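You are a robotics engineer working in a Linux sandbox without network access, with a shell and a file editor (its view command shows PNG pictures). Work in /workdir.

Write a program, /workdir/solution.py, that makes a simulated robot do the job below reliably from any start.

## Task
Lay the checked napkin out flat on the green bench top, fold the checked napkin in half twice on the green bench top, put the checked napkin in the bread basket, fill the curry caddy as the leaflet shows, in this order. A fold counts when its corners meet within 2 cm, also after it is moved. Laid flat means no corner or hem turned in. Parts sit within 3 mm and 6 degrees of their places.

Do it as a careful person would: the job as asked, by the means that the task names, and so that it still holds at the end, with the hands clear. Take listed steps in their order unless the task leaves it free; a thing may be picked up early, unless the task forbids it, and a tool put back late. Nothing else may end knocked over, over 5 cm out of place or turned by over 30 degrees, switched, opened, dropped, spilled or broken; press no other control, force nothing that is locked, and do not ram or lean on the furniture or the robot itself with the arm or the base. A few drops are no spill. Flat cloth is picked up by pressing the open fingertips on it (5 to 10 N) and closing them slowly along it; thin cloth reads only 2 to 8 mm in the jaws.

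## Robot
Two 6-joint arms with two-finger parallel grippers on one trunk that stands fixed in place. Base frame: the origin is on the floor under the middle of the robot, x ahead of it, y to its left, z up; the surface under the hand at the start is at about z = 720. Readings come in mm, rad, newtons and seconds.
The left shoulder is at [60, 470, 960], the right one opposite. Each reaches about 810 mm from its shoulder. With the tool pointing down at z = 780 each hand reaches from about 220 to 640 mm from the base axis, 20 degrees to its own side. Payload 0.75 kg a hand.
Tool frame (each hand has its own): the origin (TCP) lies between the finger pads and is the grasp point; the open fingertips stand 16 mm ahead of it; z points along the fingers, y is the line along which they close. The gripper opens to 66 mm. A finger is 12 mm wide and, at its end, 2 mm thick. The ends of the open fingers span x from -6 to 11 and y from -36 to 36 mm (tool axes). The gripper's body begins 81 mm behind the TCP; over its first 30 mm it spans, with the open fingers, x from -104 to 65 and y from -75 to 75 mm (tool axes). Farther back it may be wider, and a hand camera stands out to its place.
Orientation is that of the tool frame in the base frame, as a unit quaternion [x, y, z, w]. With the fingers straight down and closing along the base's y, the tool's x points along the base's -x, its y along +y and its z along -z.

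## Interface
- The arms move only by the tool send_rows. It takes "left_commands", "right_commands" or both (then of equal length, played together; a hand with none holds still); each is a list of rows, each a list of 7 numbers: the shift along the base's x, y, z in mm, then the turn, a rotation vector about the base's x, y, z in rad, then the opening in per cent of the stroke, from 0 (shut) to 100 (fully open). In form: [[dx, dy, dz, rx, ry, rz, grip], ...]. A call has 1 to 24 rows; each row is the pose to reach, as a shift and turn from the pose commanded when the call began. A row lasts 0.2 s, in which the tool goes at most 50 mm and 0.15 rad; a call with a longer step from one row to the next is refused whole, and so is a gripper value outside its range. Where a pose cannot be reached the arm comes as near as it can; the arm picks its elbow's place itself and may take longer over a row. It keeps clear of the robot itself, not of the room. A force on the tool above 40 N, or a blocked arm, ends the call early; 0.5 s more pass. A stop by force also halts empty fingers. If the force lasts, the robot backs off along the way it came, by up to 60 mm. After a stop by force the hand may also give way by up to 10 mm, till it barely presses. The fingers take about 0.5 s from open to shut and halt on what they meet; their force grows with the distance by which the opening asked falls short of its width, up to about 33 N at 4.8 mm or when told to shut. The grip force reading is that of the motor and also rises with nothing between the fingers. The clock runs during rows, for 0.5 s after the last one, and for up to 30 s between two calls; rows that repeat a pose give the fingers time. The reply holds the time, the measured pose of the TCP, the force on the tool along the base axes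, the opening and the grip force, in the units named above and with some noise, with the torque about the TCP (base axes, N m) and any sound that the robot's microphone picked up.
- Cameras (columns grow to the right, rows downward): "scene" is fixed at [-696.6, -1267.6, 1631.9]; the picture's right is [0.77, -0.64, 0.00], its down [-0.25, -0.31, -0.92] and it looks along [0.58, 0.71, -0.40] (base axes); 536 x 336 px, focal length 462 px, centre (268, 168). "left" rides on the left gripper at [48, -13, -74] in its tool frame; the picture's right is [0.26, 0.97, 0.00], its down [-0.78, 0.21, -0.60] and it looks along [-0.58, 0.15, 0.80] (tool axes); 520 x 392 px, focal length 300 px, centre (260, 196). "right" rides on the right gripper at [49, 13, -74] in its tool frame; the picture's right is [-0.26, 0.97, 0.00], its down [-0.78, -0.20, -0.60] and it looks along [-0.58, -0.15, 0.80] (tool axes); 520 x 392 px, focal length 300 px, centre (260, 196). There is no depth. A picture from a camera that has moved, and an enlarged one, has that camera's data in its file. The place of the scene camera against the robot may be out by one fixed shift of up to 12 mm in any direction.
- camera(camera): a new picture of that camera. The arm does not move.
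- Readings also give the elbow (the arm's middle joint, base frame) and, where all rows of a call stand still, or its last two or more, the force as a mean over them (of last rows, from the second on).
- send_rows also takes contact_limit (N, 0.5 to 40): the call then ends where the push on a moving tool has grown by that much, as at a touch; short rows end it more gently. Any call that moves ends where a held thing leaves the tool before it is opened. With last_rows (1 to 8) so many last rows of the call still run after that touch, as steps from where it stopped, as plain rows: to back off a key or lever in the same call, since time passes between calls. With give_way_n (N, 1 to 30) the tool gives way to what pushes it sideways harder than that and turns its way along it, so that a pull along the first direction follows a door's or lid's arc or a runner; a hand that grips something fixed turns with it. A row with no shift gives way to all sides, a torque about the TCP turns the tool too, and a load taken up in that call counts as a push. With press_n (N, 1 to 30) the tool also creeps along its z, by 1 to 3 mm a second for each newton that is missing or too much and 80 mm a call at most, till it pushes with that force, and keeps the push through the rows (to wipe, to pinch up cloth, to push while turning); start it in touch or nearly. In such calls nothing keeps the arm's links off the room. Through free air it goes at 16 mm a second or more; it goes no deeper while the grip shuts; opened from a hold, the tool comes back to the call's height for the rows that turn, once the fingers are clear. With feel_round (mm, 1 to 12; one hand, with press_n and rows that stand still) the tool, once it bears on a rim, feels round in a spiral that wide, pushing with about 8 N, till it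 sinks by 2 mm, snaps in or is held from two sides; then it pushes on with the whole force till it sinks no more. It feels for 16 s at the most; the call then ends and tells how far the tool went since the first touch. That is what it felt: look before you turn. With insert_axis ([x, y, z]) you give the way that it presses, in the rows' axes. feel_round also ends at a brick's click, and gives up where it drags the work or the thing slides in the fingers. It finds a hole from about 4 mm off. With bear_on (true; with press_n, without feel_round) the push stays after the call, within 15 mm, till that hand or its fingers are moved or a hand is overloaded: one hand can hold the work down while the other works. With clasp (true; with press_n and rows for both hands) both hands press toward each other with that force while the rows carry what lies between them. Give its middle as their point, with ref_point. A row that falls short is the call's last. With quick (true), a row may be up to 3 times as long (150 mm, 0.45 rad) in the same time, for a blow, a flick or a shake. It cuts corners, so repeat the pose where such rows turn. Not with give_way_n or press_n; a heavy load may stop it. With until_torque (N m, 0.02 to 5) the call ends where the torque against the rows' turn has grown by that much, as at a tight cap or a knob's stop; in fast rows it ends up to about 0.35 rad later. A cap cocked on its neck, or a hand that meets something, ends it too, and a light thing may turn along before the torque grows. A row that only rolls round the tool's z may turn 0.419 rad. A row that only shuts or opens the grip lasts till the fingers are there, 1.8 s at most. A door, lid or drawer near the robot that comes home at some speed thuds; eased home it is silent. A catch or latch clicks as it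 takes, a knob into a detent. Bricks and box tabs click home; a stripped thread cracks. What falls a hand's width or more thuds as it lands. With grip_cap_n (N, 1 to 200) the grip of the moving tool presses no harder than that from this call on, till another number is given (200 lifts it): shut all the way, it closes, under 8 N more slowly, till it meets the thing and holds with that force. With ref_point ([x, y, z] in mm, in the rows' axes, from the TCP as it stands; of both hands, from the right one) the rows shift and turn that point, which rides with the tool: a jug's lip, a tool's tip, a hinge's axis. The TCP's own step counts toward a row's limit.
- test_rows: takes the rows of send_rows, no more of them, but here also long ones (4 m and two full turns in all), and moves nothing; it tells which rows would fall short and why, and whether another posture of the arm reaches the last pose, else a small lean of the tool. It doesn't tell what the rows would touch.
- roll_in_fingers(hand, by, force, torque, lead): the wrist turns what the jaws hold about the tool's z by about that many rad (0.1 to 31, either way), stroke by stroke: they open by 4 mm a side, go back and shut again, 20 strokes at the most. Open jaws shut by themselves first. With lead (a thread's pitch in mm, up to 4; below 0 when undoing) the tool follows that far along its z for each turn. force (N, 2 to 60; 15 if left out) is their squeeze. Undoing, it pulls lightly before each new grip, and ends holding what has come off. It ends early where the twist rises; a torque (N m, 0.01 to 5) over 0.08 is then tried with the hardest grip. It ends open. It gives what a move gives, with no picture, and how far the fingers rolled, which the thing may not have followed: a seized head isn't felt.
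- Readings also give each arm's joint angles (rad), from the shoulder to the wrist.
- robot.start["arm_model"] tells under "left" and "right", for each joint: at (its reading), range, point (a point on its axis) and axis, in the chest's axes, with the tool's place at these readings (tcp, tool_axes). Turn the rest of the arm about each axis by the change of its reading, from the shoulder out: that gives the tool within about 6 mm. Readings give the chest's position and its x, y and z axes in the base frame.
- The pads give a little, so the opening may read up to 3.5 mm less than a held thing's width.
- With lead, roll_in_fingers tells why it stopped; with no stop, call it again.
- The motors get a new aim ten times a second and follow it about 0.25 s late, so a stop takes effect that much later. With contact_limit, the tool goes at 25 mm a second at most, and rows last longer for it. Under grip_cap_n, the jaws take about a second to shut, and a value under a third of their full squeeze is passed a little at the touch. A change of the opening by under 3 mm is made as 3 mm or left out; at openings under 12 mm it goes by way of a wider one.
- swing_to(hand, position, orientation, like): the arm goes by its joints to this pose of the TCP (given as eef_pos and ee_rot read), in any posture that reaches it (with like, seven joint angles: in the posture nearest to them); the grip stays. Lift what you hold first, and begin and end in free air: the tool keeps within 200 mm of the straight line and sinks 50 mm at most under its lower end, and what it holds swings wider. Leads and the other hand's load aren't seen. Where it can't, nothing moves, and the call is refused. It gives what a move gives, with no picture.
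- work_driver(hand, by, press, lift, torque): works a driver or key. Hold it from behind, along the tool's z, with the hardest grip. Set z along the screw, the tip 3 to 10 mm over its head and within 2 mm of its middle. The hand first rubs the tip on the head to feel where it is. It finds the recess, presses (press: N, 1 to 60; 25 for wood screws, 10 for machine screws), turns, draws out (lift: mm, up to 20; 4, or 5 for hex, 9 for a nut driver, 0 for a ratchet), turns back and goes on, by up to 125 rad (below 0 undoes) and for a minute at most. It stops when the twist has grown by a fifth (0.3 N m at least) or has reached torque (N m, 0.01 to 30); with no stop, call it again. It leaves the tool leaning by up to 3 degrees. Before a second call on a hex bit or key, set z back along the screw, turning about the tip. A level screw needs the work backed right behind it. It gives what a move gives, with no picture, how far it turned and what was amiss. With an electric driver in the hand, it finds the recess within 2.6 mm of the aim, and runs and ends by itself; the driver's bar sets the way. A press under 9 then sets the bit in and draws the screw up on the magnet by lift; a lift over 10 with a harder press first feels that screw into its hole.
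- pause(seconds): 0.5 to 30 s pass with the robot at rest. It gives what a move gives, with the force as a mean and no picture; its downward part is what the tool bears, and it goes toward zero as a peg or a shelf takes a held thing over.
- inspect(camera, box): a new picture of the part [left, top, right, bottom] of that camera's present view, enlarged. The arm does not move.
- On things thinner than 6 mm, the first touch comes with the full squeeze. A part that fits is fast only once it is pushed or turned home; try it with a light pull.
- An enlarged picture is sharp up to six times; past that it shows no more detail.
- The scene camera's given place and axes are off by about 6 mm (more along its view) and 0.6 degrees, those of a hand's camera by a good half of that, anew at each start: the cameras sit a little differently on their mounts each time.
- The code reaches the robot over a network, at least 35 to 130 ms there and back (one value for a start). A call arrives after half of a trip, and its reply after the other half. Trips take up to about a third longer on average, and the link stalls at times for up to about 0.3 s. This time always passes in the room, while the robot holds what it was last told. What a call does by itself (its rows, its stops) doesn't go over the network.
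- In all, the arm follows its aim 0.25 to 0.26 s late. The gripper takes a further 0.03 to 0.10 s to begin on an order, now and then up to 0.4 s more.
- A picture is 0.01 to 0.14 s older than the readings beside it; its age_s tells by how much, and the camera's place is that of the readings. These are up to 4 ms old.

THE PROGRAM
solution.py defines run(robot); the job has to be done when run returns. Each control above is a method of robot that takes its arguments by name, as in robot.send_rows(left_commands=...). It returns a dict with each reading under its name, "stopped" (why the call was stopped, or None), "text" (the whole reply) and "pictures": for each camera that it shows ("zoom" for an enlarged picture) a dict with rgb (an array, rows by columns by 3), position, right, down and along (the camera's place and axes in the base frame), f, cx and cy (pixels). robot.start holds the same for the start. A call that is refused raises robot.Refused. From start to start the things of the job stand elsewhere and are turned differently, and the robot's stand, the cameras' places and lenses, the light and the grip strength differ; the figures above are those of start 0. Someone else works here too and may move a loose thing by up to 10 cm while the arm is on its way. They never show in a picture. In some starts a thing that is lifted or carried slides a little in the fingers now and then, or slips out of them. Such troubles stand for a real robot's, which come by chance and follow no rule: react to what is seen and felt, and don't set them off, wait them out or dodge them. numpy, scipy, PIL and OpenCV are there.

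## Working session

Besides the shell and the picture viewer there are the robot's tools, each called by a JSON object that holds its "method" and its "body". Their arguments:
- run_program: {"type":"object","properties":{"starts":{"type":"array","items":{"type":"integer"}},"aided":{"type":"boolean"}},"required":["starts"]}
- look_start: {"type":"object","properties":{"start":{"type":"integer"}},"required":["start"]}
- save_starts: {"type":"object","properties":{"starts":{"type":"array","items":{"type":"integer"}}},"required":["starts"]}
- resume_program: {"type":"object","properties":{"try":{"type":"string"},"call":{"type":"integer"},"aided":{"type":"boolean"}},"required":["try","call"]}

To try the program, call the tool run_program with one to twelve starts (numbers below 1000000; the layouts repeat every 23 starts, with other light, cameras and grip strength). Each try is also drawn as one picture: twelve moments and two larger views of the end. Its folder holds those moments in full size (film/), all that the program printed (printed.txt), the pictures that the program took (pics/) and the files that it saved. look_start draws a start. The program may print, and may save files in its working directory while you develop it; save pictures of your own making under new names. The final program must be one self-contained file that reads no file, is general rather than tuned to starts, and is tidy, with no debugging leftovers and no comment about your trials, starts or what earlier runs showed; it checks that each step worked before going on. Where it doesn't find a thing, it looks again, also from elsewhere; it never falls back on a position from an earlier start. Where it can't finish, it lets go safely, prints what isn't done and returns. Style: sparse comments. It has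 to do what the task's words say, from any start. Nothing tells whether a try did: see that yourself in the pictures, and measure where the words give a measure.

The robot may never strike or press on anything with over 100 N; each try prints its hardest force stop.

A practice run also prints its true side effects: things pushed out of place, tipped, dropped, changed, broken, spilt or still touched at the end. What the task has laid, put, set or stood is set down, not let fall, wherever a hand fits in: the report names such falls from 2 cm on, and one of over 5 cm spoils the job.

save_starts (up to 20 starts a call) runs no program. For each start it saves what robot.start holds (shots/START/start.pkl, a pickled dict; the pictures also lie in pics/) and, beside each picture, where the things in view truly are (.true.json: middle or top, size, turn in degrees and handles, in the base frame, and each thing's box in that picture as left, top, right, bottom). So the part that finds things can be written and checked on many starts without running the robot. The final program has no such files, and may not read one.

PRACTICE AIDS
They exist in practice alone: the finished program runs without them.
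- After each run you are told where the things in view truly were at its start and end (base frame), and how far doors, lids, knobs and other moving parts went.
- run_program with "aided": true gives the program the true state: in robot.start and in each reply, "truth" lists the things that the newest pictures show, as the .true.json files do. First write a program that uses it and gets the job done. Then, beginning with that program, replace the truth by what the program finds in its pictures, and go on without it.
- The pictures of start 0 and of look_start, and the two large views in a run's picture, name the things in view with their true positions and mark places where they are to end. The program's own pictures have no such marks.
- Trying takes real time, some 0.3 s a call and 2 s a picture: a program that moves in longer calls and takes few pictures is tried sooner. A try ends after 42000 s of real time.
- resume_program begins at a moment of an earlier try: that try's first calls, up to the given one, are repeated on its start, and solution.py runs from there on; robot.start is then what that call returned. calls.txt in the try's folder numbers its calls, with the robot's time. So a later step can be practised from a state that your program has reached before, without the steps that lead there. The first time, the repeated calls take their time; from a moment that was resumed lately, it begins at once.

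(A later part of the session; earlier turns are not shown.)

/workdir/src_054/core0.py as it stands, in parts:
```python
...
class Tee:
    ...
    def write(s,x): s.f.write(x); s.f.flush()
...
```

```bash
cd /workdir; wc -l solution.py; grep -n "PATIENCE" solution.py; python3 -c "import ast;ast.parse(open('solution.py').read());print('ok')"; sed -n 1490,1494p solution.py; ls runs | tail -3
```

```text
2110 solution.py
1729:PATIENCE = 2400.0
2053:            if self.rig.time() > PATIENCE + 100 * self.steps_done:
ok
SCOOP_TILT = -0.72
# a row each: how far the lower finger is past the edge, its height and the opening
SCOOPING = ((6, 1.5, 46), (1, 1.5, 40), (-4, 1.5, 33), (-9, 1.5, 26), (-13, 1.5, 20), (-16, 1.5, 14), (-16, 1.5, 14), (-18, 5, 0), (-18, 5, 0))
# a row each: how far the hands are short of their goal, their height and their tilt
SPREAD_FLING = ((55, 337, 0), (123, 304, -0.2), (242, 289, -0.4), (242, 349, -0.4), (181, 284, -0.3), (198, 150, -0.1),
054_start38
054_start39
054_start40
```

```bash
cd /workdir; python3 - <<'E'
p='src/h_napkin.py'
s=open(p).read()
old="SCOOPING = ((6, 1.5, 46), (1, 1.5, 40), (-4, 1.5, 33), (-9, 1.5, 26), (-13, 1.5, 20), (-16, 1.5, 14), (-16, 1.5, 14), (-18, 5, 0), (-18, 5, 0))"
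new="SCOOPING = ((6, 1.5, 46), (1, 1.5, 40), (-4, 1.5, 33), (-9, 1.5, 26), (-13, 1.5, 20), (-16, 1.5, 14), (-16, 1.5, 14),\n            (-18, 5, 0), (-18, 5, 0))"
assert old in s
open(p,'w').write(s.replace(old,new))
E
./build.sh; wc -l solution.py; awk 'length>140' solution.py | wc -l; grep -n "open(\|trace\|\.save\|imwrite\|truth" solution.py | head; timeout 300 python3 tools/mock.py 8 2>&1 | tail -5; md5sum solution.py; cp solution.py solution_055.py
```

```text
2111 solution.py
2111 solution.py
0
2059:                self.save(*slip.args)
MOCK ignores the green pot could not be lifted
MOCK ignores the yellow lid does not sit in its place
MOCK ignores the red lid does not sit in its place
MOCK ignores the green lid does not sit in its place
The job is done.
facb3fe6f9519f811ffc7df2f9c34aa7  solution.py
```

{"method": "run_program", "body": {"starts": [101,102,103,106,107,108,109,111,112,114,118,122], "aided": false}}

```text
start 101: the program ran to its end; ended at 1731 s after 1159 calls; force stops 1, the hardest at 50 N; side effects: none; picture: runs/055_start101/film.png
truly, at the start (base frame, mm): checked napkin middle [428.0, 55.0, 740.0], its own corners [[346.0, 93.0, 721.0], [414.0, -16.0, 721.0], [519.0, 15.0, 721.0], [438.0, 212.0, 721.0]], 30% lying open; green bench top top [590.0, 63.0, 720.0], turned -90.0 degrees; roti basket top [529.0, -328.0, 724.0], turned -121.0 degrees; curry caddy middle [485.0, 378.0, 732.0], turned -90.0 degrees; yellow dhal pot middle [577.0, 269.0, 741.0], turned -45.0 degrees; yellow pot lid middle [379.0, 166.0, 732.0], turned -133.0 degrees; red curry pot middle [393.0, 257.0, 741.0], turned -94.0 degrees; green chutney pot middle [381.0, 406.0, 741.0], turned 83.0 degrees; green pot lid middle [342.0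, 556.0, 732.0], turned 64.0 degrees; leaflet middle [743.0, 388.0, 853.0], turned -95.0 degrees
truly, at the end (base frame, mm): checked napkin middle [420.0, -354.0, 729.0], its own corners [[340.0, -272.0, 732.0], [341.0, -283.0, 729.0], [349.0, -272.0, 730.0], [350.0, -269.0, 729.0]], 25% lying open; green bench top top [590.0, 63.0, 720.0], turned -90.0 degrees; roti basket top [418.0, -332.0, 724.0], turned -90.0 degrees; curry caddy middle [486.0, 378.0, 732.0], turned -90.0 degrees; yellow dhal pot middle [487.0, 450.0, 753.0], turned -37.0 degrees; yellow pot lid middle [487.0, 450.0, 780.0], turned -114.0 degrees; red curry pot middle [487.0, 378.0, 753.0], turned -53.0 degrees; red pot lid middle [487.0, 379.0, 780.0], turned -134.0 degrees; green chutney pot middle [486.0, 305.0, 753.0], turned 39.0 degrees; green pot lid middle [485.0, 305.0, 780.0], turned 118.0 degrees; bread basket middle [418.0, -332.0, 737.0], turned -90.0 degrees; leaflet middle [743.0, 388.0, 853.0], turned -95.0 degrees
The job is done.

start 102: the program ran to its end; ended at 897 s after 663 calls; force stops 0; side effects: none; picture: runs/055_start102/film.png
truly, at the start (base frame, mm): checked napkin middle [444.0, 55.0, 739.0], its own corners [[378.0, 92.0, 725.0], [399.0, -36.0, 721.0], [522.0, -16.0, 721.0], [476.0, 213.0, 738.0]], 26% lying open; green bench top top [590.0, 63.0, 720.0], turned -90.0 degrees; roti basket top [521.0, -205.0, 724.0], turned -56.0 degrees; curry caddy middle [507.0, 327.0, 732.0], turned -92.0 degrees; yellow dhal pot middle [356.0, 362.0, 741.0], turned -79.0 degrees; yellow pot lid middle [280.0, 109.0, 732.0], turned 7.0 degrees; red curry pot middle [387.0, 446.0, 741.0], turned -147.0 degrees; red pot lid middle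 [385.0, 224.0, 732.0], turned 159.0 degrees; green chutney pot middle [312.0, 576.0, 741.0], turned -25.0 degrees; green pot lid middle [485.0, 525.0, 732.0], turned -61.0 degrees; bread basket middle [521.0, -205.0, 737.0], turned -56.0 degrees; leaflet middle [735.0, 288.0, 853.0], turned -93.0 degrees
truly, at the end (base frame, mm): checked napkin middle [423.0, -340.0, 727.0], its own corners [[344.0, -262.0, 725.0], [348.0, -262.0, 725.0], [337.0, -265.0, 727.0], [347.0, -258.0, 727.0]], 27% lying open; green bench top top [590.0, 63.0, 720.0], turned -90.0 degrees; roti basket top [428.0, -323.0, 724.0], turned -90.0 degrees; curry caddy middle [507.0, 327.0, 732.0], turned -92.0 degrees; yellow dhal pot middle [510.0, 399.0, 753.0], turned -100.0 degrees; yellow pot lid middle [509.0, 399.0, 780.0], turned 13.0 degrees; red curry pot middle [508.0, 326.0, 753.0], turned 170.0 degrees; red pot lid middle [508.0, 326.0, 780.0], turned -168.0 degrees; green chutney pot middle [505.0, 255.0, 753.0], turned 15.0 degrees; green pot lid middle [505.0, 255.0, 780.0], turned -105.0 degrees; bread basket middle [428.0, -323.0, 737.0], turned -90.0 degrees; leaflet middle [735.0, 288.0, 853.0], turned -93.0 degrees
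The job is done.

start 103: the program ran to its end; ended at 2434 s after 1568 calls; force stops 0; side effects: none; picture: runs/055_start103/film.png
truly, at the start (base frame, mm): checked napkin middle [441.0, 77.0, 740.0], its own corners [[355.0, 128.0, 721.0], [367.0, 1.0, 723.0], [521.0, -20.0, 721.0], [516.0, 197.0, 721.0]], 27% lying open; green bench top top [540.0, 63.0, 720.0], turned -90.0 degrees; roti basket top [445.0, -289.0, 724.0], turned -78.0 degrees; curry caddy middle [565.0, 319.0, 732.0], turned 59.0 degrees; yellow dhal pot middle [394.0, 512.0, 741.0], turned 108.0 degrees; yellow pot lid middle [251.0, 254.0, 732.0], turned -99.0 degrees; red curry pot middle [362.0, 237.0, 741.0], turned -79.0 degrees; red pot lid middle [256.0, 577.0, 732.0], turned 130.0 degrees; green chutney pot middle [379.0, 373.0, 741.0], turned 36.0 degrees; green pot lid middle [240.0, 426.0, 732.0], turned -177.0 degrees; bread basket middle [445.0, -289.0, 737.0], turned -78.0 degrees; leaflet middle [775.0, 372.0, 853.0], turned -90.0 degrees
truly, at the end (base frame, mm): checked napkin middle [392.0, 14.0, 723.0], its own corners [[562.0, -137.0, 722.0], [522.0, 176.0, 737.0], [233.0, 100.0, 721.0], [233.0, -156.0, 724.0]], 90% lying open; green bench top top [540.0, 63.0, 720.0], turned -90.0 degrees; roti basket top [439.0, -333.0, 724.0], turned -89.0 degrees; curry caddy middle [565.0, 319.0, 732.0], turned 59.0 degrees; yellow dhal pot middle [394.0, 512.0, 741.0], turned 108.0 degrees; yellow pot lid middle [427.0, 302.0, 732.0], turned -68.0 degrees; red curry pot middle [297.0, 330.0, 741.0], turned -26.0 degrees; red pot lid middle [256.0, 577.0, 732.0], turned 130.0 degrees; green chutney pot middle [379.0, 373.0, 741.0], turned 36.0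 degrees; green pot lid middle [240.0, 426.0, 732.0], turned -177.0 degrees; bread basket middle [439.0, -333.0, 737.0], turned -89.0 degrees; leaflet middle [775.0, 372.0, 853.0], turned -90.0 degrees
Stopped: the napkin would not lie as it should. Not done: laying the napkin flat, the first fold, the second fold, putting the napkin in the basket, filling the caddy.

start 106: the program ran to its end; ended at 868 s after 672 calls; force stops 0; side effects: none; picture: runs/055_start106/film.png
truly, at the start (base frame, mm): checked napkin middle [444.0, 84.0, 739.0], its own corners [[344.0, 72.0, 721.0], [437.0, 39.0, 721.0], [572.0, 77.0, 721.0], [441.0, 241.0, 721.0]], 29% lying open; green bench top top [540.0, 113.0, 720.0], turned -90.0 degrees; roti basket top [435.0, -245.0, 724.0], turned -100.0 degrees; curry caddy middle [511.0, 414.0, 732.0], turned -44.0 degrees; yellow dhal pot middle [360.0, 392.0, 741.0], turned -86.0 degrees; yellow pot lid middle [370.0, 599.0, 732.0], turned -108.0 degrees; red curry pot middle [330.0, 315.0, 741.0], turned -3.0 degrees; red pot lid middle [269.0, 491.0, 732.0], turned -103.0 degrees; green chutney pot middle [275.0, 409.0, 741.0], turned 31.0 degrees; green pot lid middle [240.0, 595.0, 732.0], turned 179.0 degrees; bread basket middle [435.0, -245.0, 737.0], turned -100.0 degrees
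truly, at the end (base frame, mm): checked napkin middle [424.0, -307.0, 728.0], its own corners [[341.0, -232.0, 732.0], [357.0, -241.0, 732.0], [343.0, -235.0, 734.0], [344.0, -233.0, 734.0]], 25% lying open; green bench top top [540.0, 113.0, 720.0], turned -90.0 degrees; roti basket top [427.0, -284.0, 724.0], turned -90.0 degrees; curry caddy middle [505.0, 417.0, 732.0], turned -44.0 degrees; yellow dhal pot middle [454.0, 467.0, 753.0], turned -75.0 degrees; yellow pot lid middle [454.0, 467.0, 780.0], turned -117.0 degrees; red curry pot middle [506.0, 418.0, 753.0], turned 24.0 degrees; red pot lid middle [506.0, 418.0, 780.0], turned -23.0 degrees; green chutney pot middle [558.0, 367.0, 753.0], turned -63.0 degrees; green pot lid middle [558.0, 368.0, 780.0], turned 109.0 degrees; bread basket middle [427.0, -284.0, 737.0], turned -90.0 degrees; leaflet middle [737.0, 393.0, 853.0], turned -91.0 degrees
The job is done.

start 107: the program ran to its end; ended at 2421 s after 1678 calls; force stops 2, the hardest at 45 N; side effects: none; picture: runs/055_start107/film.png
truly, at the start (base frame, mm): checked napkin middle [417.0, 25.0, 741.0], its own corners [[340.0, 77.0, 728.0], [377.0, -19.0, 721.0], [483.0, -56.0, 721.0], [509.0, 160.0, 721.0]], 30% lying open; green bench top top [590.0, 63.0, 720.0], turned -90.0 degrees; roti basket top [391.0, -292.0, 724.0], turned -92.0 degrees; curry caddy middle [578.0, 435.0, 732.0], turned 117.0 degrees; yellow dhal pot middle [316.0, 308.0, 741.0], turned -170.0 degrees; yellow pot lid middle [408.0, 411.0, 732.0], turned 48.0 degrees; red curry pot middle [395.0, 321.0, 741.0], turned -175.0 degrees; red pot lid middle [295.0, 389.0, 732.0], turned -112.0 degrees; green chutney pot middle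 [429.0, 516.0, 741.0], turned -70.0 degrees; green pot lid middle [315.0, 481.0, 732.0], turned 115.0 degrees; bread basket middle [391.0, -292.0, 737.0], turned -92.0 degrees
truly, at the end (base frame, mm): checked napkin middle [393.0, 28.0, 722.0], its own corners [[241.0, 198.0, 731.0], [227.0, -132.0, 725.0], [523.0, -142.0, 726.0], [560.0, 187.0, 721.0]], 95% lying open; green bench top top [590.0, 63.0, 720.0], turned -90.0 degrees; roti basket top [391.0, -294.0, 724.0], turned -92.0 degrees; curry caddy middle [578.0, 435.0, 732.0], turned 117.0 degrees; yellow dhal pot middle [316.0, 308.0, 741.0], turned -170.0 degrees; yellow pot lid middle [408.0, 411.0, 732.0], turned 48.0 degrees; red curry pot middle [395.0, 321.0, 741.0], turned -175.0 degrees; red pot lid middle [295.0, 389.0, 732.0], turned -112.0 degrees; green pot lid middle [315.0, 481.0, 732.0], turned 115.0 degrees; bread basket middle [391.0, -294.0, 737.0], turned -92.0 degrees
Stopped: the napkin would not lie as it should. Not done: laying the napkin flat, the first fold, the second fold, putting the napkin in the basket, filling the caddy.

start 108: the program ran to its end; ended at 2415 s after 1654 calls; force stops 3, the hardest at 49 N; side effects: none; picture: runs/055_start108/film.png
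truly, at the start (base frame, mm): checked napkin middle [477.0, 113.0, 741.0], its own corners [[371.0, 119.0, 721.0], [460.0, 41.0, 721.0], [589.0, 85.0, 721.0], [443.0, 146.0, 749.0]], 21% lying open; green bench top top [590.0, 63.0, 720.0], turned -90.0 degrees; roti basket top [384.0, -219.0, 724.0], turned -87.0 degrees; curry caddy middle [553.0, 450.0, 732.0], turned 70.0 degrees; yellow dhal pot middle [383.0, 503.0, 741.0], turned 89.0 degrees; yellow pot lid middle [294.0, 193.0, 732.0], turned -153.0 degrees; red curry pot middle [468.0, 243.0, 741.0], turned 28.0 degrees; red pot lid middle [284.0, 468.0, 732.0], turned -31.0 degrees; green chutney pot middle [417.0, 400.0, 741.0], turned 51.0 degrees; green pot lid middle [326.0, 353.0, 732.0], turned -74.0 degrees; bread basket middle [384.0, -219.0, 737.0], turned -87.0 degrees; leaflet middle [764.0, 362.0, 853.0], turned -90.0 degrees
truly, at the end (base frame, mm): checked napkin middle [489.0, 7.0, 724.0], its own corners [[583.0, 175.0, 722.0], [340.0, 144.0, 735.0], [356.0, -169.0, 726.0], [567.0, -128.0, 725.0]], 76% lying open; green bench top top [590.0, 63.0, 720.0], turned -90.0 degrees; roti basket top [391.0, -312.0, 724.0], turned -89.0 degrees; curry caddy middle [553.0, 450.0, 732.0], turned 70.0 degrees; yellow dhal pot middle [383.0, 503.0, 741.0], turned 89.0 degrees; yellow pot lid middle [554.0, 270.0, 732.0], turned -126.0 degrees; red curry pot middle [463.0, 274.0, 741.0], turned 30.0 degrees; red pot lid middle [284.0, 468.0, 732.0], turned -31.0 degrees; green chutney pot middle [417.0, 400.0, 741.0], turned 51.0 degrees; green pot lid middle [326.0, 353.0, 732.0], turned -74.0 degrees; bread basket middle [391.0, -312.0, 737.0], turned -89.0 degrees; leaflet middle [764.0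, 362.0, 853.0], turned -90.0 degrees
truly, parts that move: desk fan speed dial turns from 0 (shut) to 120 (open) degrees: 0 at the start, 0 to 0 on the way, 0 at the end
Stopped: the napkin would not lie as it should. Not done: laying the napkin flat, the first fold, the second fold, putting the napkin in the basket, filling the caddy.

start 109: the program ran to its end; ended at 1750 s after 1261 calls; force stops 0; side effects: none; picture: runs/055_start109/film.png
truly, at the start (base frame, mm): checked napkin middle [428.0, 78.0, 739.0], its own corners [[343.0, 131.0, 721.0], [391.0, 30.0, 721.0], [508.0, 20.0, 721.0], [462.0, 233.0, 721.0]], 28% lying open; green bench top top [590.0, 63.0, 720.0], turned -90.0 degrees; roti basket top [422.0, -222.0, 724.0], turned -116.0 degrees; curry caddy middle [499.0, 390.0, 732.0], turned 105.0 degrees; yellow dhal pot middle [395.0, 368.0, 741.0], turned -89.0 degrees; yellow pot lid middle [321.0, 182.0, 732.0], turned 9.0 degrees; red curry pot middle [316.0, 362.0, 741.0], turned 99.0 degrees; red pot lid middle [361.0, 532.0, 732.0], turned -143.0 degrees; green chutney pot middle [392.0, 447.0, 741.0], turned -83.0 degrees; green pot lid middle [305.0, 446.0, 732.0], turned 104.0 degrees; bread basket middle [422.0, -222.0, 737.0], turned -116.0 degrees
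truly, at the end (base frame, mm): checked napkin middle [417.0, -342.0, 730.0], its own corners [[326.0, -289.0, 725.0], [325.0, -276.0, 725.0], [325.0, -268.0, 725.0], [355.0, -267.0, 725.0]], 25% lying open; green bench top top [590.0, 63.0, 720.0], turned -90.0 degrees; roti basket top [424.0, -314.0, 724.0], turned -92.0 degrees; curry caddy middle [501.0, 391.0, 732.0], turned 104.0 degrees; yellow dhal pot middle [518.0, 320.0, 753.0], turned -77.0 degrees; yellow pot lid middle [518.0, 320.0, 780.0], turned 28.0 degrees; red curry pot middle [501.0, 390.0, 753.0], turned 113.0 degrees; red pot lid middle [502.0, 391.0, 780.0], turned -177.0 degrees; green chutney pot middle [484.0, 460.0, 753.0], turned -115.0 degrees; green pot lid middle [484.0, 460.0, 780.0], turned 110.0 degrees; bread basket middle [424.0, -314.0, 737.0], turned -92.0 degrees; leaflet middle [734.0, 331.0, 853.0], turned -84.0 degrees
The job is done.

start 111: the program ran to its end; ended at 726 s after 541 calls; force stops 0; side effects: none; picture: runs/055_start111/film.png
truly, at the start (base frame, mm): checked napkin middle [398.0, 19.0, 739.0], its own corners [[322.0, 75.0, 722.0], [355.0, -36.0, 721.0], [494.0, -34.0, 721.0], [452.0, 151.0, 721.0]], 27% lying open; green bench top top [590.0, 63.0, 720.0], turned -90.0 degrees; roti basket top [471.0, -312.0, 724.0], turned -96.0 degrees; curry caddy middle [563.0, 338.0, 732.0], turned -142.0 degrees; yellow dhal pot middle [376.0, 440.0, 741.0], turned -97.0 degrees; yellow pot lid middle [290.0, 514.0, 732.0], turned 95.0 degrees; red curry pot middle [371.0, 572.0, 741.0], turned 58.0 degrees; red pot lid middle [492.0, 532.0, 732.0], turned -15.0 degrees; green chutney pot middle [296.0, 390.0, 741.0], turned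 -19.0 degrees; green pot lid middle [360.0, 160.0, 732.0], turned 96.0 degrees
truly, at the end (base frame, mm): checked napkin middle [424.0, -324.0, 728.0], its own corners [[340.0, -240.0, 725.0], [351.0, -238.0, 725.0], [344.0, -257.0, 725.0], [337.0, -255.0, 726.0]], 26% lying open; green bench top top [590.0, 63.0, 720.0], turned -90.0 degrees; roti basket top [439.0, -310.0, 724.0], turned -92.0 degrees; curry caddy middle [562.0, 337.0, 732.0], turned -142.0 degrees; yellow dhal pot middle [619.0, 380.0, 753.0], turned -104.0 degrees; yellow pot lid middle [619.0, 379.0, 780.0], turned 72.0 degrees; red curry pot middle [562.0, 337.0, 753.0], turned 130.0 degrees; red pot lid middle [562.0, 337.0, 780.0], turned -38.0 degrees; green chutney pot middle [505.0, 293.0, 753.0], turned -2.0 degrees; green pot lid middle [505.0, 293.0, 780.0], turned 118.0 degrees; bread basket middle [439.0, -310.0, 737.0], turned -92.0 degrees
The job is done.

start 112: the program ran to its end; ended at 2585 s after 1800 calls; force stops 0; side effects: none; picture: runs/055_start112/film.png
truly, at the start (base frame, mm): checked napkin middle [358.0, 21.0, 743.0], its own corners [[264.0, 54.0, 730.0], [312.0, -70.0, 721.0], [444.0, -46.0, 721.0], [341.0, 103.0, 722.0]], 22% lying open; green bench top top [540.0, 63.0, 720.0], turned -90.0 degrees; roti basket top [452.0, -231.0, 724.0], turned -106.0 degrees; curry caddy middle [542.0, 438.0, 732.0], turned 50.0 degrees; yellow dhal pot middle [278.0, 556.0, 741.0], turned -62.0 degrees; yellow pot lid middle [250.0, 406.0, 732.0], turned -116.0 degrees; red curry pot middle [368.0, 531.0, 741.0], turned -14.0 degrees; red pot lid middle [319.0, 298.0, 732.0], turned 83.0 degrees; green chutney pot middle [316.0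, 174.0, 741.0], turned -94.0 degrees; green pot lid middle [460.0, 279.0, 732.0], turned -32.0 degrees; bread basket middle [452.0, -231.0, 737.0], turned -106.0 degrees; leaflet middle [764.0, 380.0, 853.0], turned -87.0 degrees
truly, at the end (base frame, mm): checked napkin middle [438.0, -327.0, 728.0], its own corners [[364.0, -248.0, 727.0], [365.0, -247.0, 725.0], [354.0, -248.0, 725.0], [367.0, -244.0, 727.0]], 26% lying open; green bench top top [540.0, 63.0, 720.0], turned -90.0 degrees; roti basket top [439.0, -312.0, 724.0], turned -91.0 degrees; curry caddy middle [543.0, 438.0, 732.0], turned 50.0 degrees; yellow dhal pot middle [497.0, 383.0, 753.0], turned -5.0 degrees; yellow pot lid middle [496.0, 382.0, 780.0], turned -169.0 degrees; red curry pot middle [542.0, 439.0, 753.0], turned -20.0 degrees; red pot lid middle [542.0, 440.0, 780.0], turned 109.0 degrees; green chutney pot middle [589.0, 494.0, 753.0], turned 40.0 degrees; green pot lid middle [590.0, 495.0, 780.0], turned -176.0 degrees; bread basket middle [439.0, -312.0, 737.0], turned -91.0 degrees; leaflet middle [764.0, 380.0, 853.0], turned -87.0 degrees
The job is done.

start 114: the program ran to its end; ended at 756 s after 576 calls; force stops 0; side effects: none; picture: runs/055_start114/film.png
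truly, at the start (base frame, mm): checked napkin middle [428.0, 50.0, 740.0], its own corners [[348.0, 107.0, 721.0], [389.0, 1.0, 721.0], [487.0, -31.0, 721.0], [532.0, 152.0, 746.0]], 26% lying open; green bench top top [590.0, 63.0, 720.0], turned -90.0 degrees; roti basket top [434.0, -269.0, 724.0], turned -64.0 degrees; curry caddy middle [612.0, 336.0, 732.0], turned 63.0 degrees; yellow dhal pot middle [353.0, 404.0, 741.0], turned -74.0 degrees; yellow pot lid middle [290.0, 171.0, 732.0], turned -102.0 degrees; red curry pot middle [378.0, 242.0, 741.0], turned -101.0 degrees; red pot lid middle [404.0, 571.0, 732.0], turned -51.0 degrees; green chutney pot middle [474.0, 250.0, 741.0], turned 160.0 degrees; green pot lid middle [314.0, 527.0, 732.0], turned 61.0 degrees; bread basket middle [434.0, -269.0, 737.0], turned -64.0 degrees
truly, at the end (base frame, mm): checked napkin middle [417.0, -349.0, 730.0], its own corners [[339.0, -287.0, 725.0], [338.0, -285.0, 725.0], [328.0, -273.0, 726.0], [329.0, -271.0, 726.0]], 25% lying open; green bench top top [590.0, 63.0, 720.0], turned -90.0 degrees; roti basket top [430.0, -320.0, 724.0], turned -90.0 degrees; curry caddy middle [613.0, 336.0, 732.0], turned 63.0 degrees; yellow dhal pot middle [581.0, 272.0, 753.0], turned -77.0 degrees; yellow pot lid middle [580.0, 272.0, 780.0], turned -46.0 degrees; red curry pot middle [613.0, 335.0, 753.0], turned -33.0 degrees; red pot lid middle [614.0, 335.0, 780.0], turned 91.0 degrees; green chutney pot middle [645.0, 400.0, 753.0], turned 113.0 degrees; green pot lid middle [644.0, 400.0, 780.0], turned 136.0 degrees; bread basket middle [430.0, -320.0, 737.0], turned -90.0 degrees
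The job is done.

start 118: the program ran to its end; ended at 2480 s after 1643 calls; force stops 0; side effects: none; picture: runs/055_start118/film.png
truly, at the start (base frame, mm): checked napkin middle [385.0, 3.0, 742.0], its own corners [[296.0, 25.0, 723.0], [348.0, -69.0, 721.0], [495.0, -57.0, 721.0], [352.0, 89.0, 721.0]], 22% lying open; green bench top top [540.0, 63.0, 720.0], turned -90.0 degrees; roti basket top [477.0, -330.0, 724.0], turned -125.0 degrees; curry caddy middle [522.0, 393.0, 732.0], turned 159.0 degrees; yellow dhal pot middle [313.0, 364.0, 741.0], turned -73.0 degrees; yellow pot lid middle [245.0, 219.0, 732.0], turned 65.0 degrees; red curry pot middle [337.0, 211.0, 741.0], turned -99.0 degrees; red pot lid middle [245.0, 440.0, 732.0], turned 0.0 degrees; green chutney pot middle [433.0, 548.0, 741.0], turned -120.0 degrees; green pot lid middle [314.0, 539.0, 732.0], turned 134.0 degrees
truly, at the end (base frame, mm): checked napkin middle [437.0, 13.0, 724.0], its own corners [[371.0, 191.0, 722.0], [349.0, -134.0, 732.0], [387.0, -158.0, 721.0], [370.0, 171.0, 725.0]], 49% lying open; green bench top top [540.0, 63.0, 720.0], turned -90.0 degrees; roti basket top [429.0, -335.0, 724.0], turned -92.0 degrees; curry caddy middle [522.0, 393.0, 732.0], turned 159.0 degrees; yellow dhal pot middle [313.0, 364.0, 741.0], turned -73.0 degrees; yellow pot lid middle [277.0, 270.0, 732.0], turned 19.0 degrees; red curry pot middle [388.0, 315.0, 741.0], turned -82.0 degrees; red pot lid middle [245.0, 440.0, 732.0], turned 0.0 degrees; green pot lid middle [314.0, 539.0, 732.0], turned 134.0 degrees; bread basket middle [429.0, -335.0, 737.0], turned -92.0 degrees; leaflet middle [770.0, 332.0, 853.0], turned -90.0 degrees
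Stopped: the napkin would not lie as it should. Not done: laying the napkin flat, the first fold, the second fold, putting the napkin in the basket, filling the caddy.

start 122: the program ran to its end; ended at 2436 s after 1618 calls; force stops 0; side effects: none; picture: runs/055_start122/film.png
truly, at the start (base frame, mm): checked napkin middle [382.0, 44.0, 746.0], its own corners [[304.0, 88.0, 721.0], [358.0, -7.0, 721.0], [472.0, 5.0, 721.0], [349.0, 89.0, 729.0]], 18% lying open; green bench top top [540.0, 63.0, 720.0], turned -90.0 degrees; roti basket top [369.0, -233.0, 724.0], turned -68.0 degrees; curry caddy middle [571.0, 270.0, 732.0], turned 78.0 degrees; yellow dhal pot middle [389.0, 407.0, 741.0], turned -100.0 degrees; yellow pot lid middle [293.0, 161.0, 732.0], turned -43.0 degrees; red curry pot middle [383.0, 233.0, 741.0], turned -50.0 degrees; red pot lid middle [243.0, 469.0, 732.0], turned -17.0 degrees; green chutney pot middle [322.0, 558.0, 741.0], turned -45.0 degrees; green pot lid middle [243.0, 301.0, 732.0], turned -52.0 degrees; bread basket middle [369.0, -233.0, 737.0], turned -68.0 degrees
truly, at the end (base frame, mm): checked napkin middle [410.0, -66.0, 722.0], its own corners [[257.0, -242.0, 721.0], [591.0, -212.0, 728.0], [564.0, 109.0, 726.0], [243.0, 76.0, 734.0]], 95% lying open; green bench top top [540.0, 63.0, 720.0], turned -90.0 degrees; roti basket top [381.0, -376.0, 724.0], turned -90.0 degrees; curry caddy middle [576.0, 287.0, 732.0], turned 77.0 degrees; yellow dhal pot middle [389.0, 407.0, 741.0], turned -100.0 degrees; yellow pot lid middle [462.0, 261.0, 732.0], turned -18.0 degrees; red curry pot middle [355.0, 311.0, 741.0], turned -43.0 degrees; red pot lid middle [243.0, 469.0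, 732.0], turned -17.0 degrees; green chutney pot middle [322.0, 558.0, 741.0], turned -45.0 degrees; green pot lid middle [243.0, 301.0, 732.0], turned -52.0 degrees; bread basket middle [381.0, -376.0, 737.0], turned -90.0 degrees; leaflet middle [762.0, 353.0, 853.0], turned -87.0 degrees
Stopped: the napkin would not lie as it should. Not done: laying the napkin flat, the first fold, the second fold, putting the napkin in the basket, filling the caddy.
```

```bash
cd /workdir; md5sum solution.py; for s in 101 102 103 106 107 108 109 111 112 114 118 122; do echo "== $s"; cat runs/055_start$s/printed.txt | tail -5; ls runs/055_start$s/pics | wc -l; done; ls runs/055_start103; head -30 runs/055_start103/calls.txt; df -h /workdir | tail -1
```

```text
facb3fe6f9519f811ffc7df2f9c34aa7  solution.py
== 101
The job is done.
308
== 102
The job is done.
242
== 103
Stopped: the napkin would not lie as it should. Not done: laying the napkin flat, the first fold, the second fold, putting the napkin in the basket, filling the caddy.
368
== 106
The job is done.
256
== 107
Stopped: the napkin would not lie as it should. Not done: laying the napkin flat, the first fold, the second fold, putting the napkin in the basket, filling the caddy.
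388
== 108
Stopped: the napkin would not lie as it should. Not done: laying the napkin flat, the first fold, the second fold, putting the napkin in the basket, filling the caddy.
382
== 109
The job is done.
320
== 111
The job is done.
208
== 112
The job is done.
556
== 114
The job is done.
200
== 118
Stopped: the napkin would not lie as it should. Not done: laying the napkin flat, the first fold, the second fold, putting the napkin in the basket, filling the caddy.
418
== 122
Stopped: the napkin would not lie as it should. Not done: laying the napkin flat, the first fold, the second fold, putting the napkin in the basket, filling the caddy.
412
calls.txt
film
film.png
pics
printed.txt
solution.py
1 0.1 s camera
2 0.2 s camera
3 1.9 s send_rows
4 1.9 s camera
5 2.1 s camera
6 4.0 s send_rows
7 4.1 s camera
8 4.3 s camera
9 6.3 s send_rows
10 6.4 s camera
11 6.6 s camera
12 8.5 s send_rows
13 8.6 s camera
14 8.7 s camera
15 10.4 s send_rows
16 10.5 s camera
17 10.6 s camera
18 12.8 s send_rows
19 12.8 s camera
20 13.0 s camera
21 26.2 s send_rows
22 26.3 s camera
23 26.7 s inspect
24 29.1 s send_rows
25 29.2 s camera
26 31.4 s send_rows
27 32.4 s send_rows
28 33.8 s send_rows
29 37.5 s send_rows
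30 39.1 s send_rows
/dev/vda        252G   12G   70G  14% /
```

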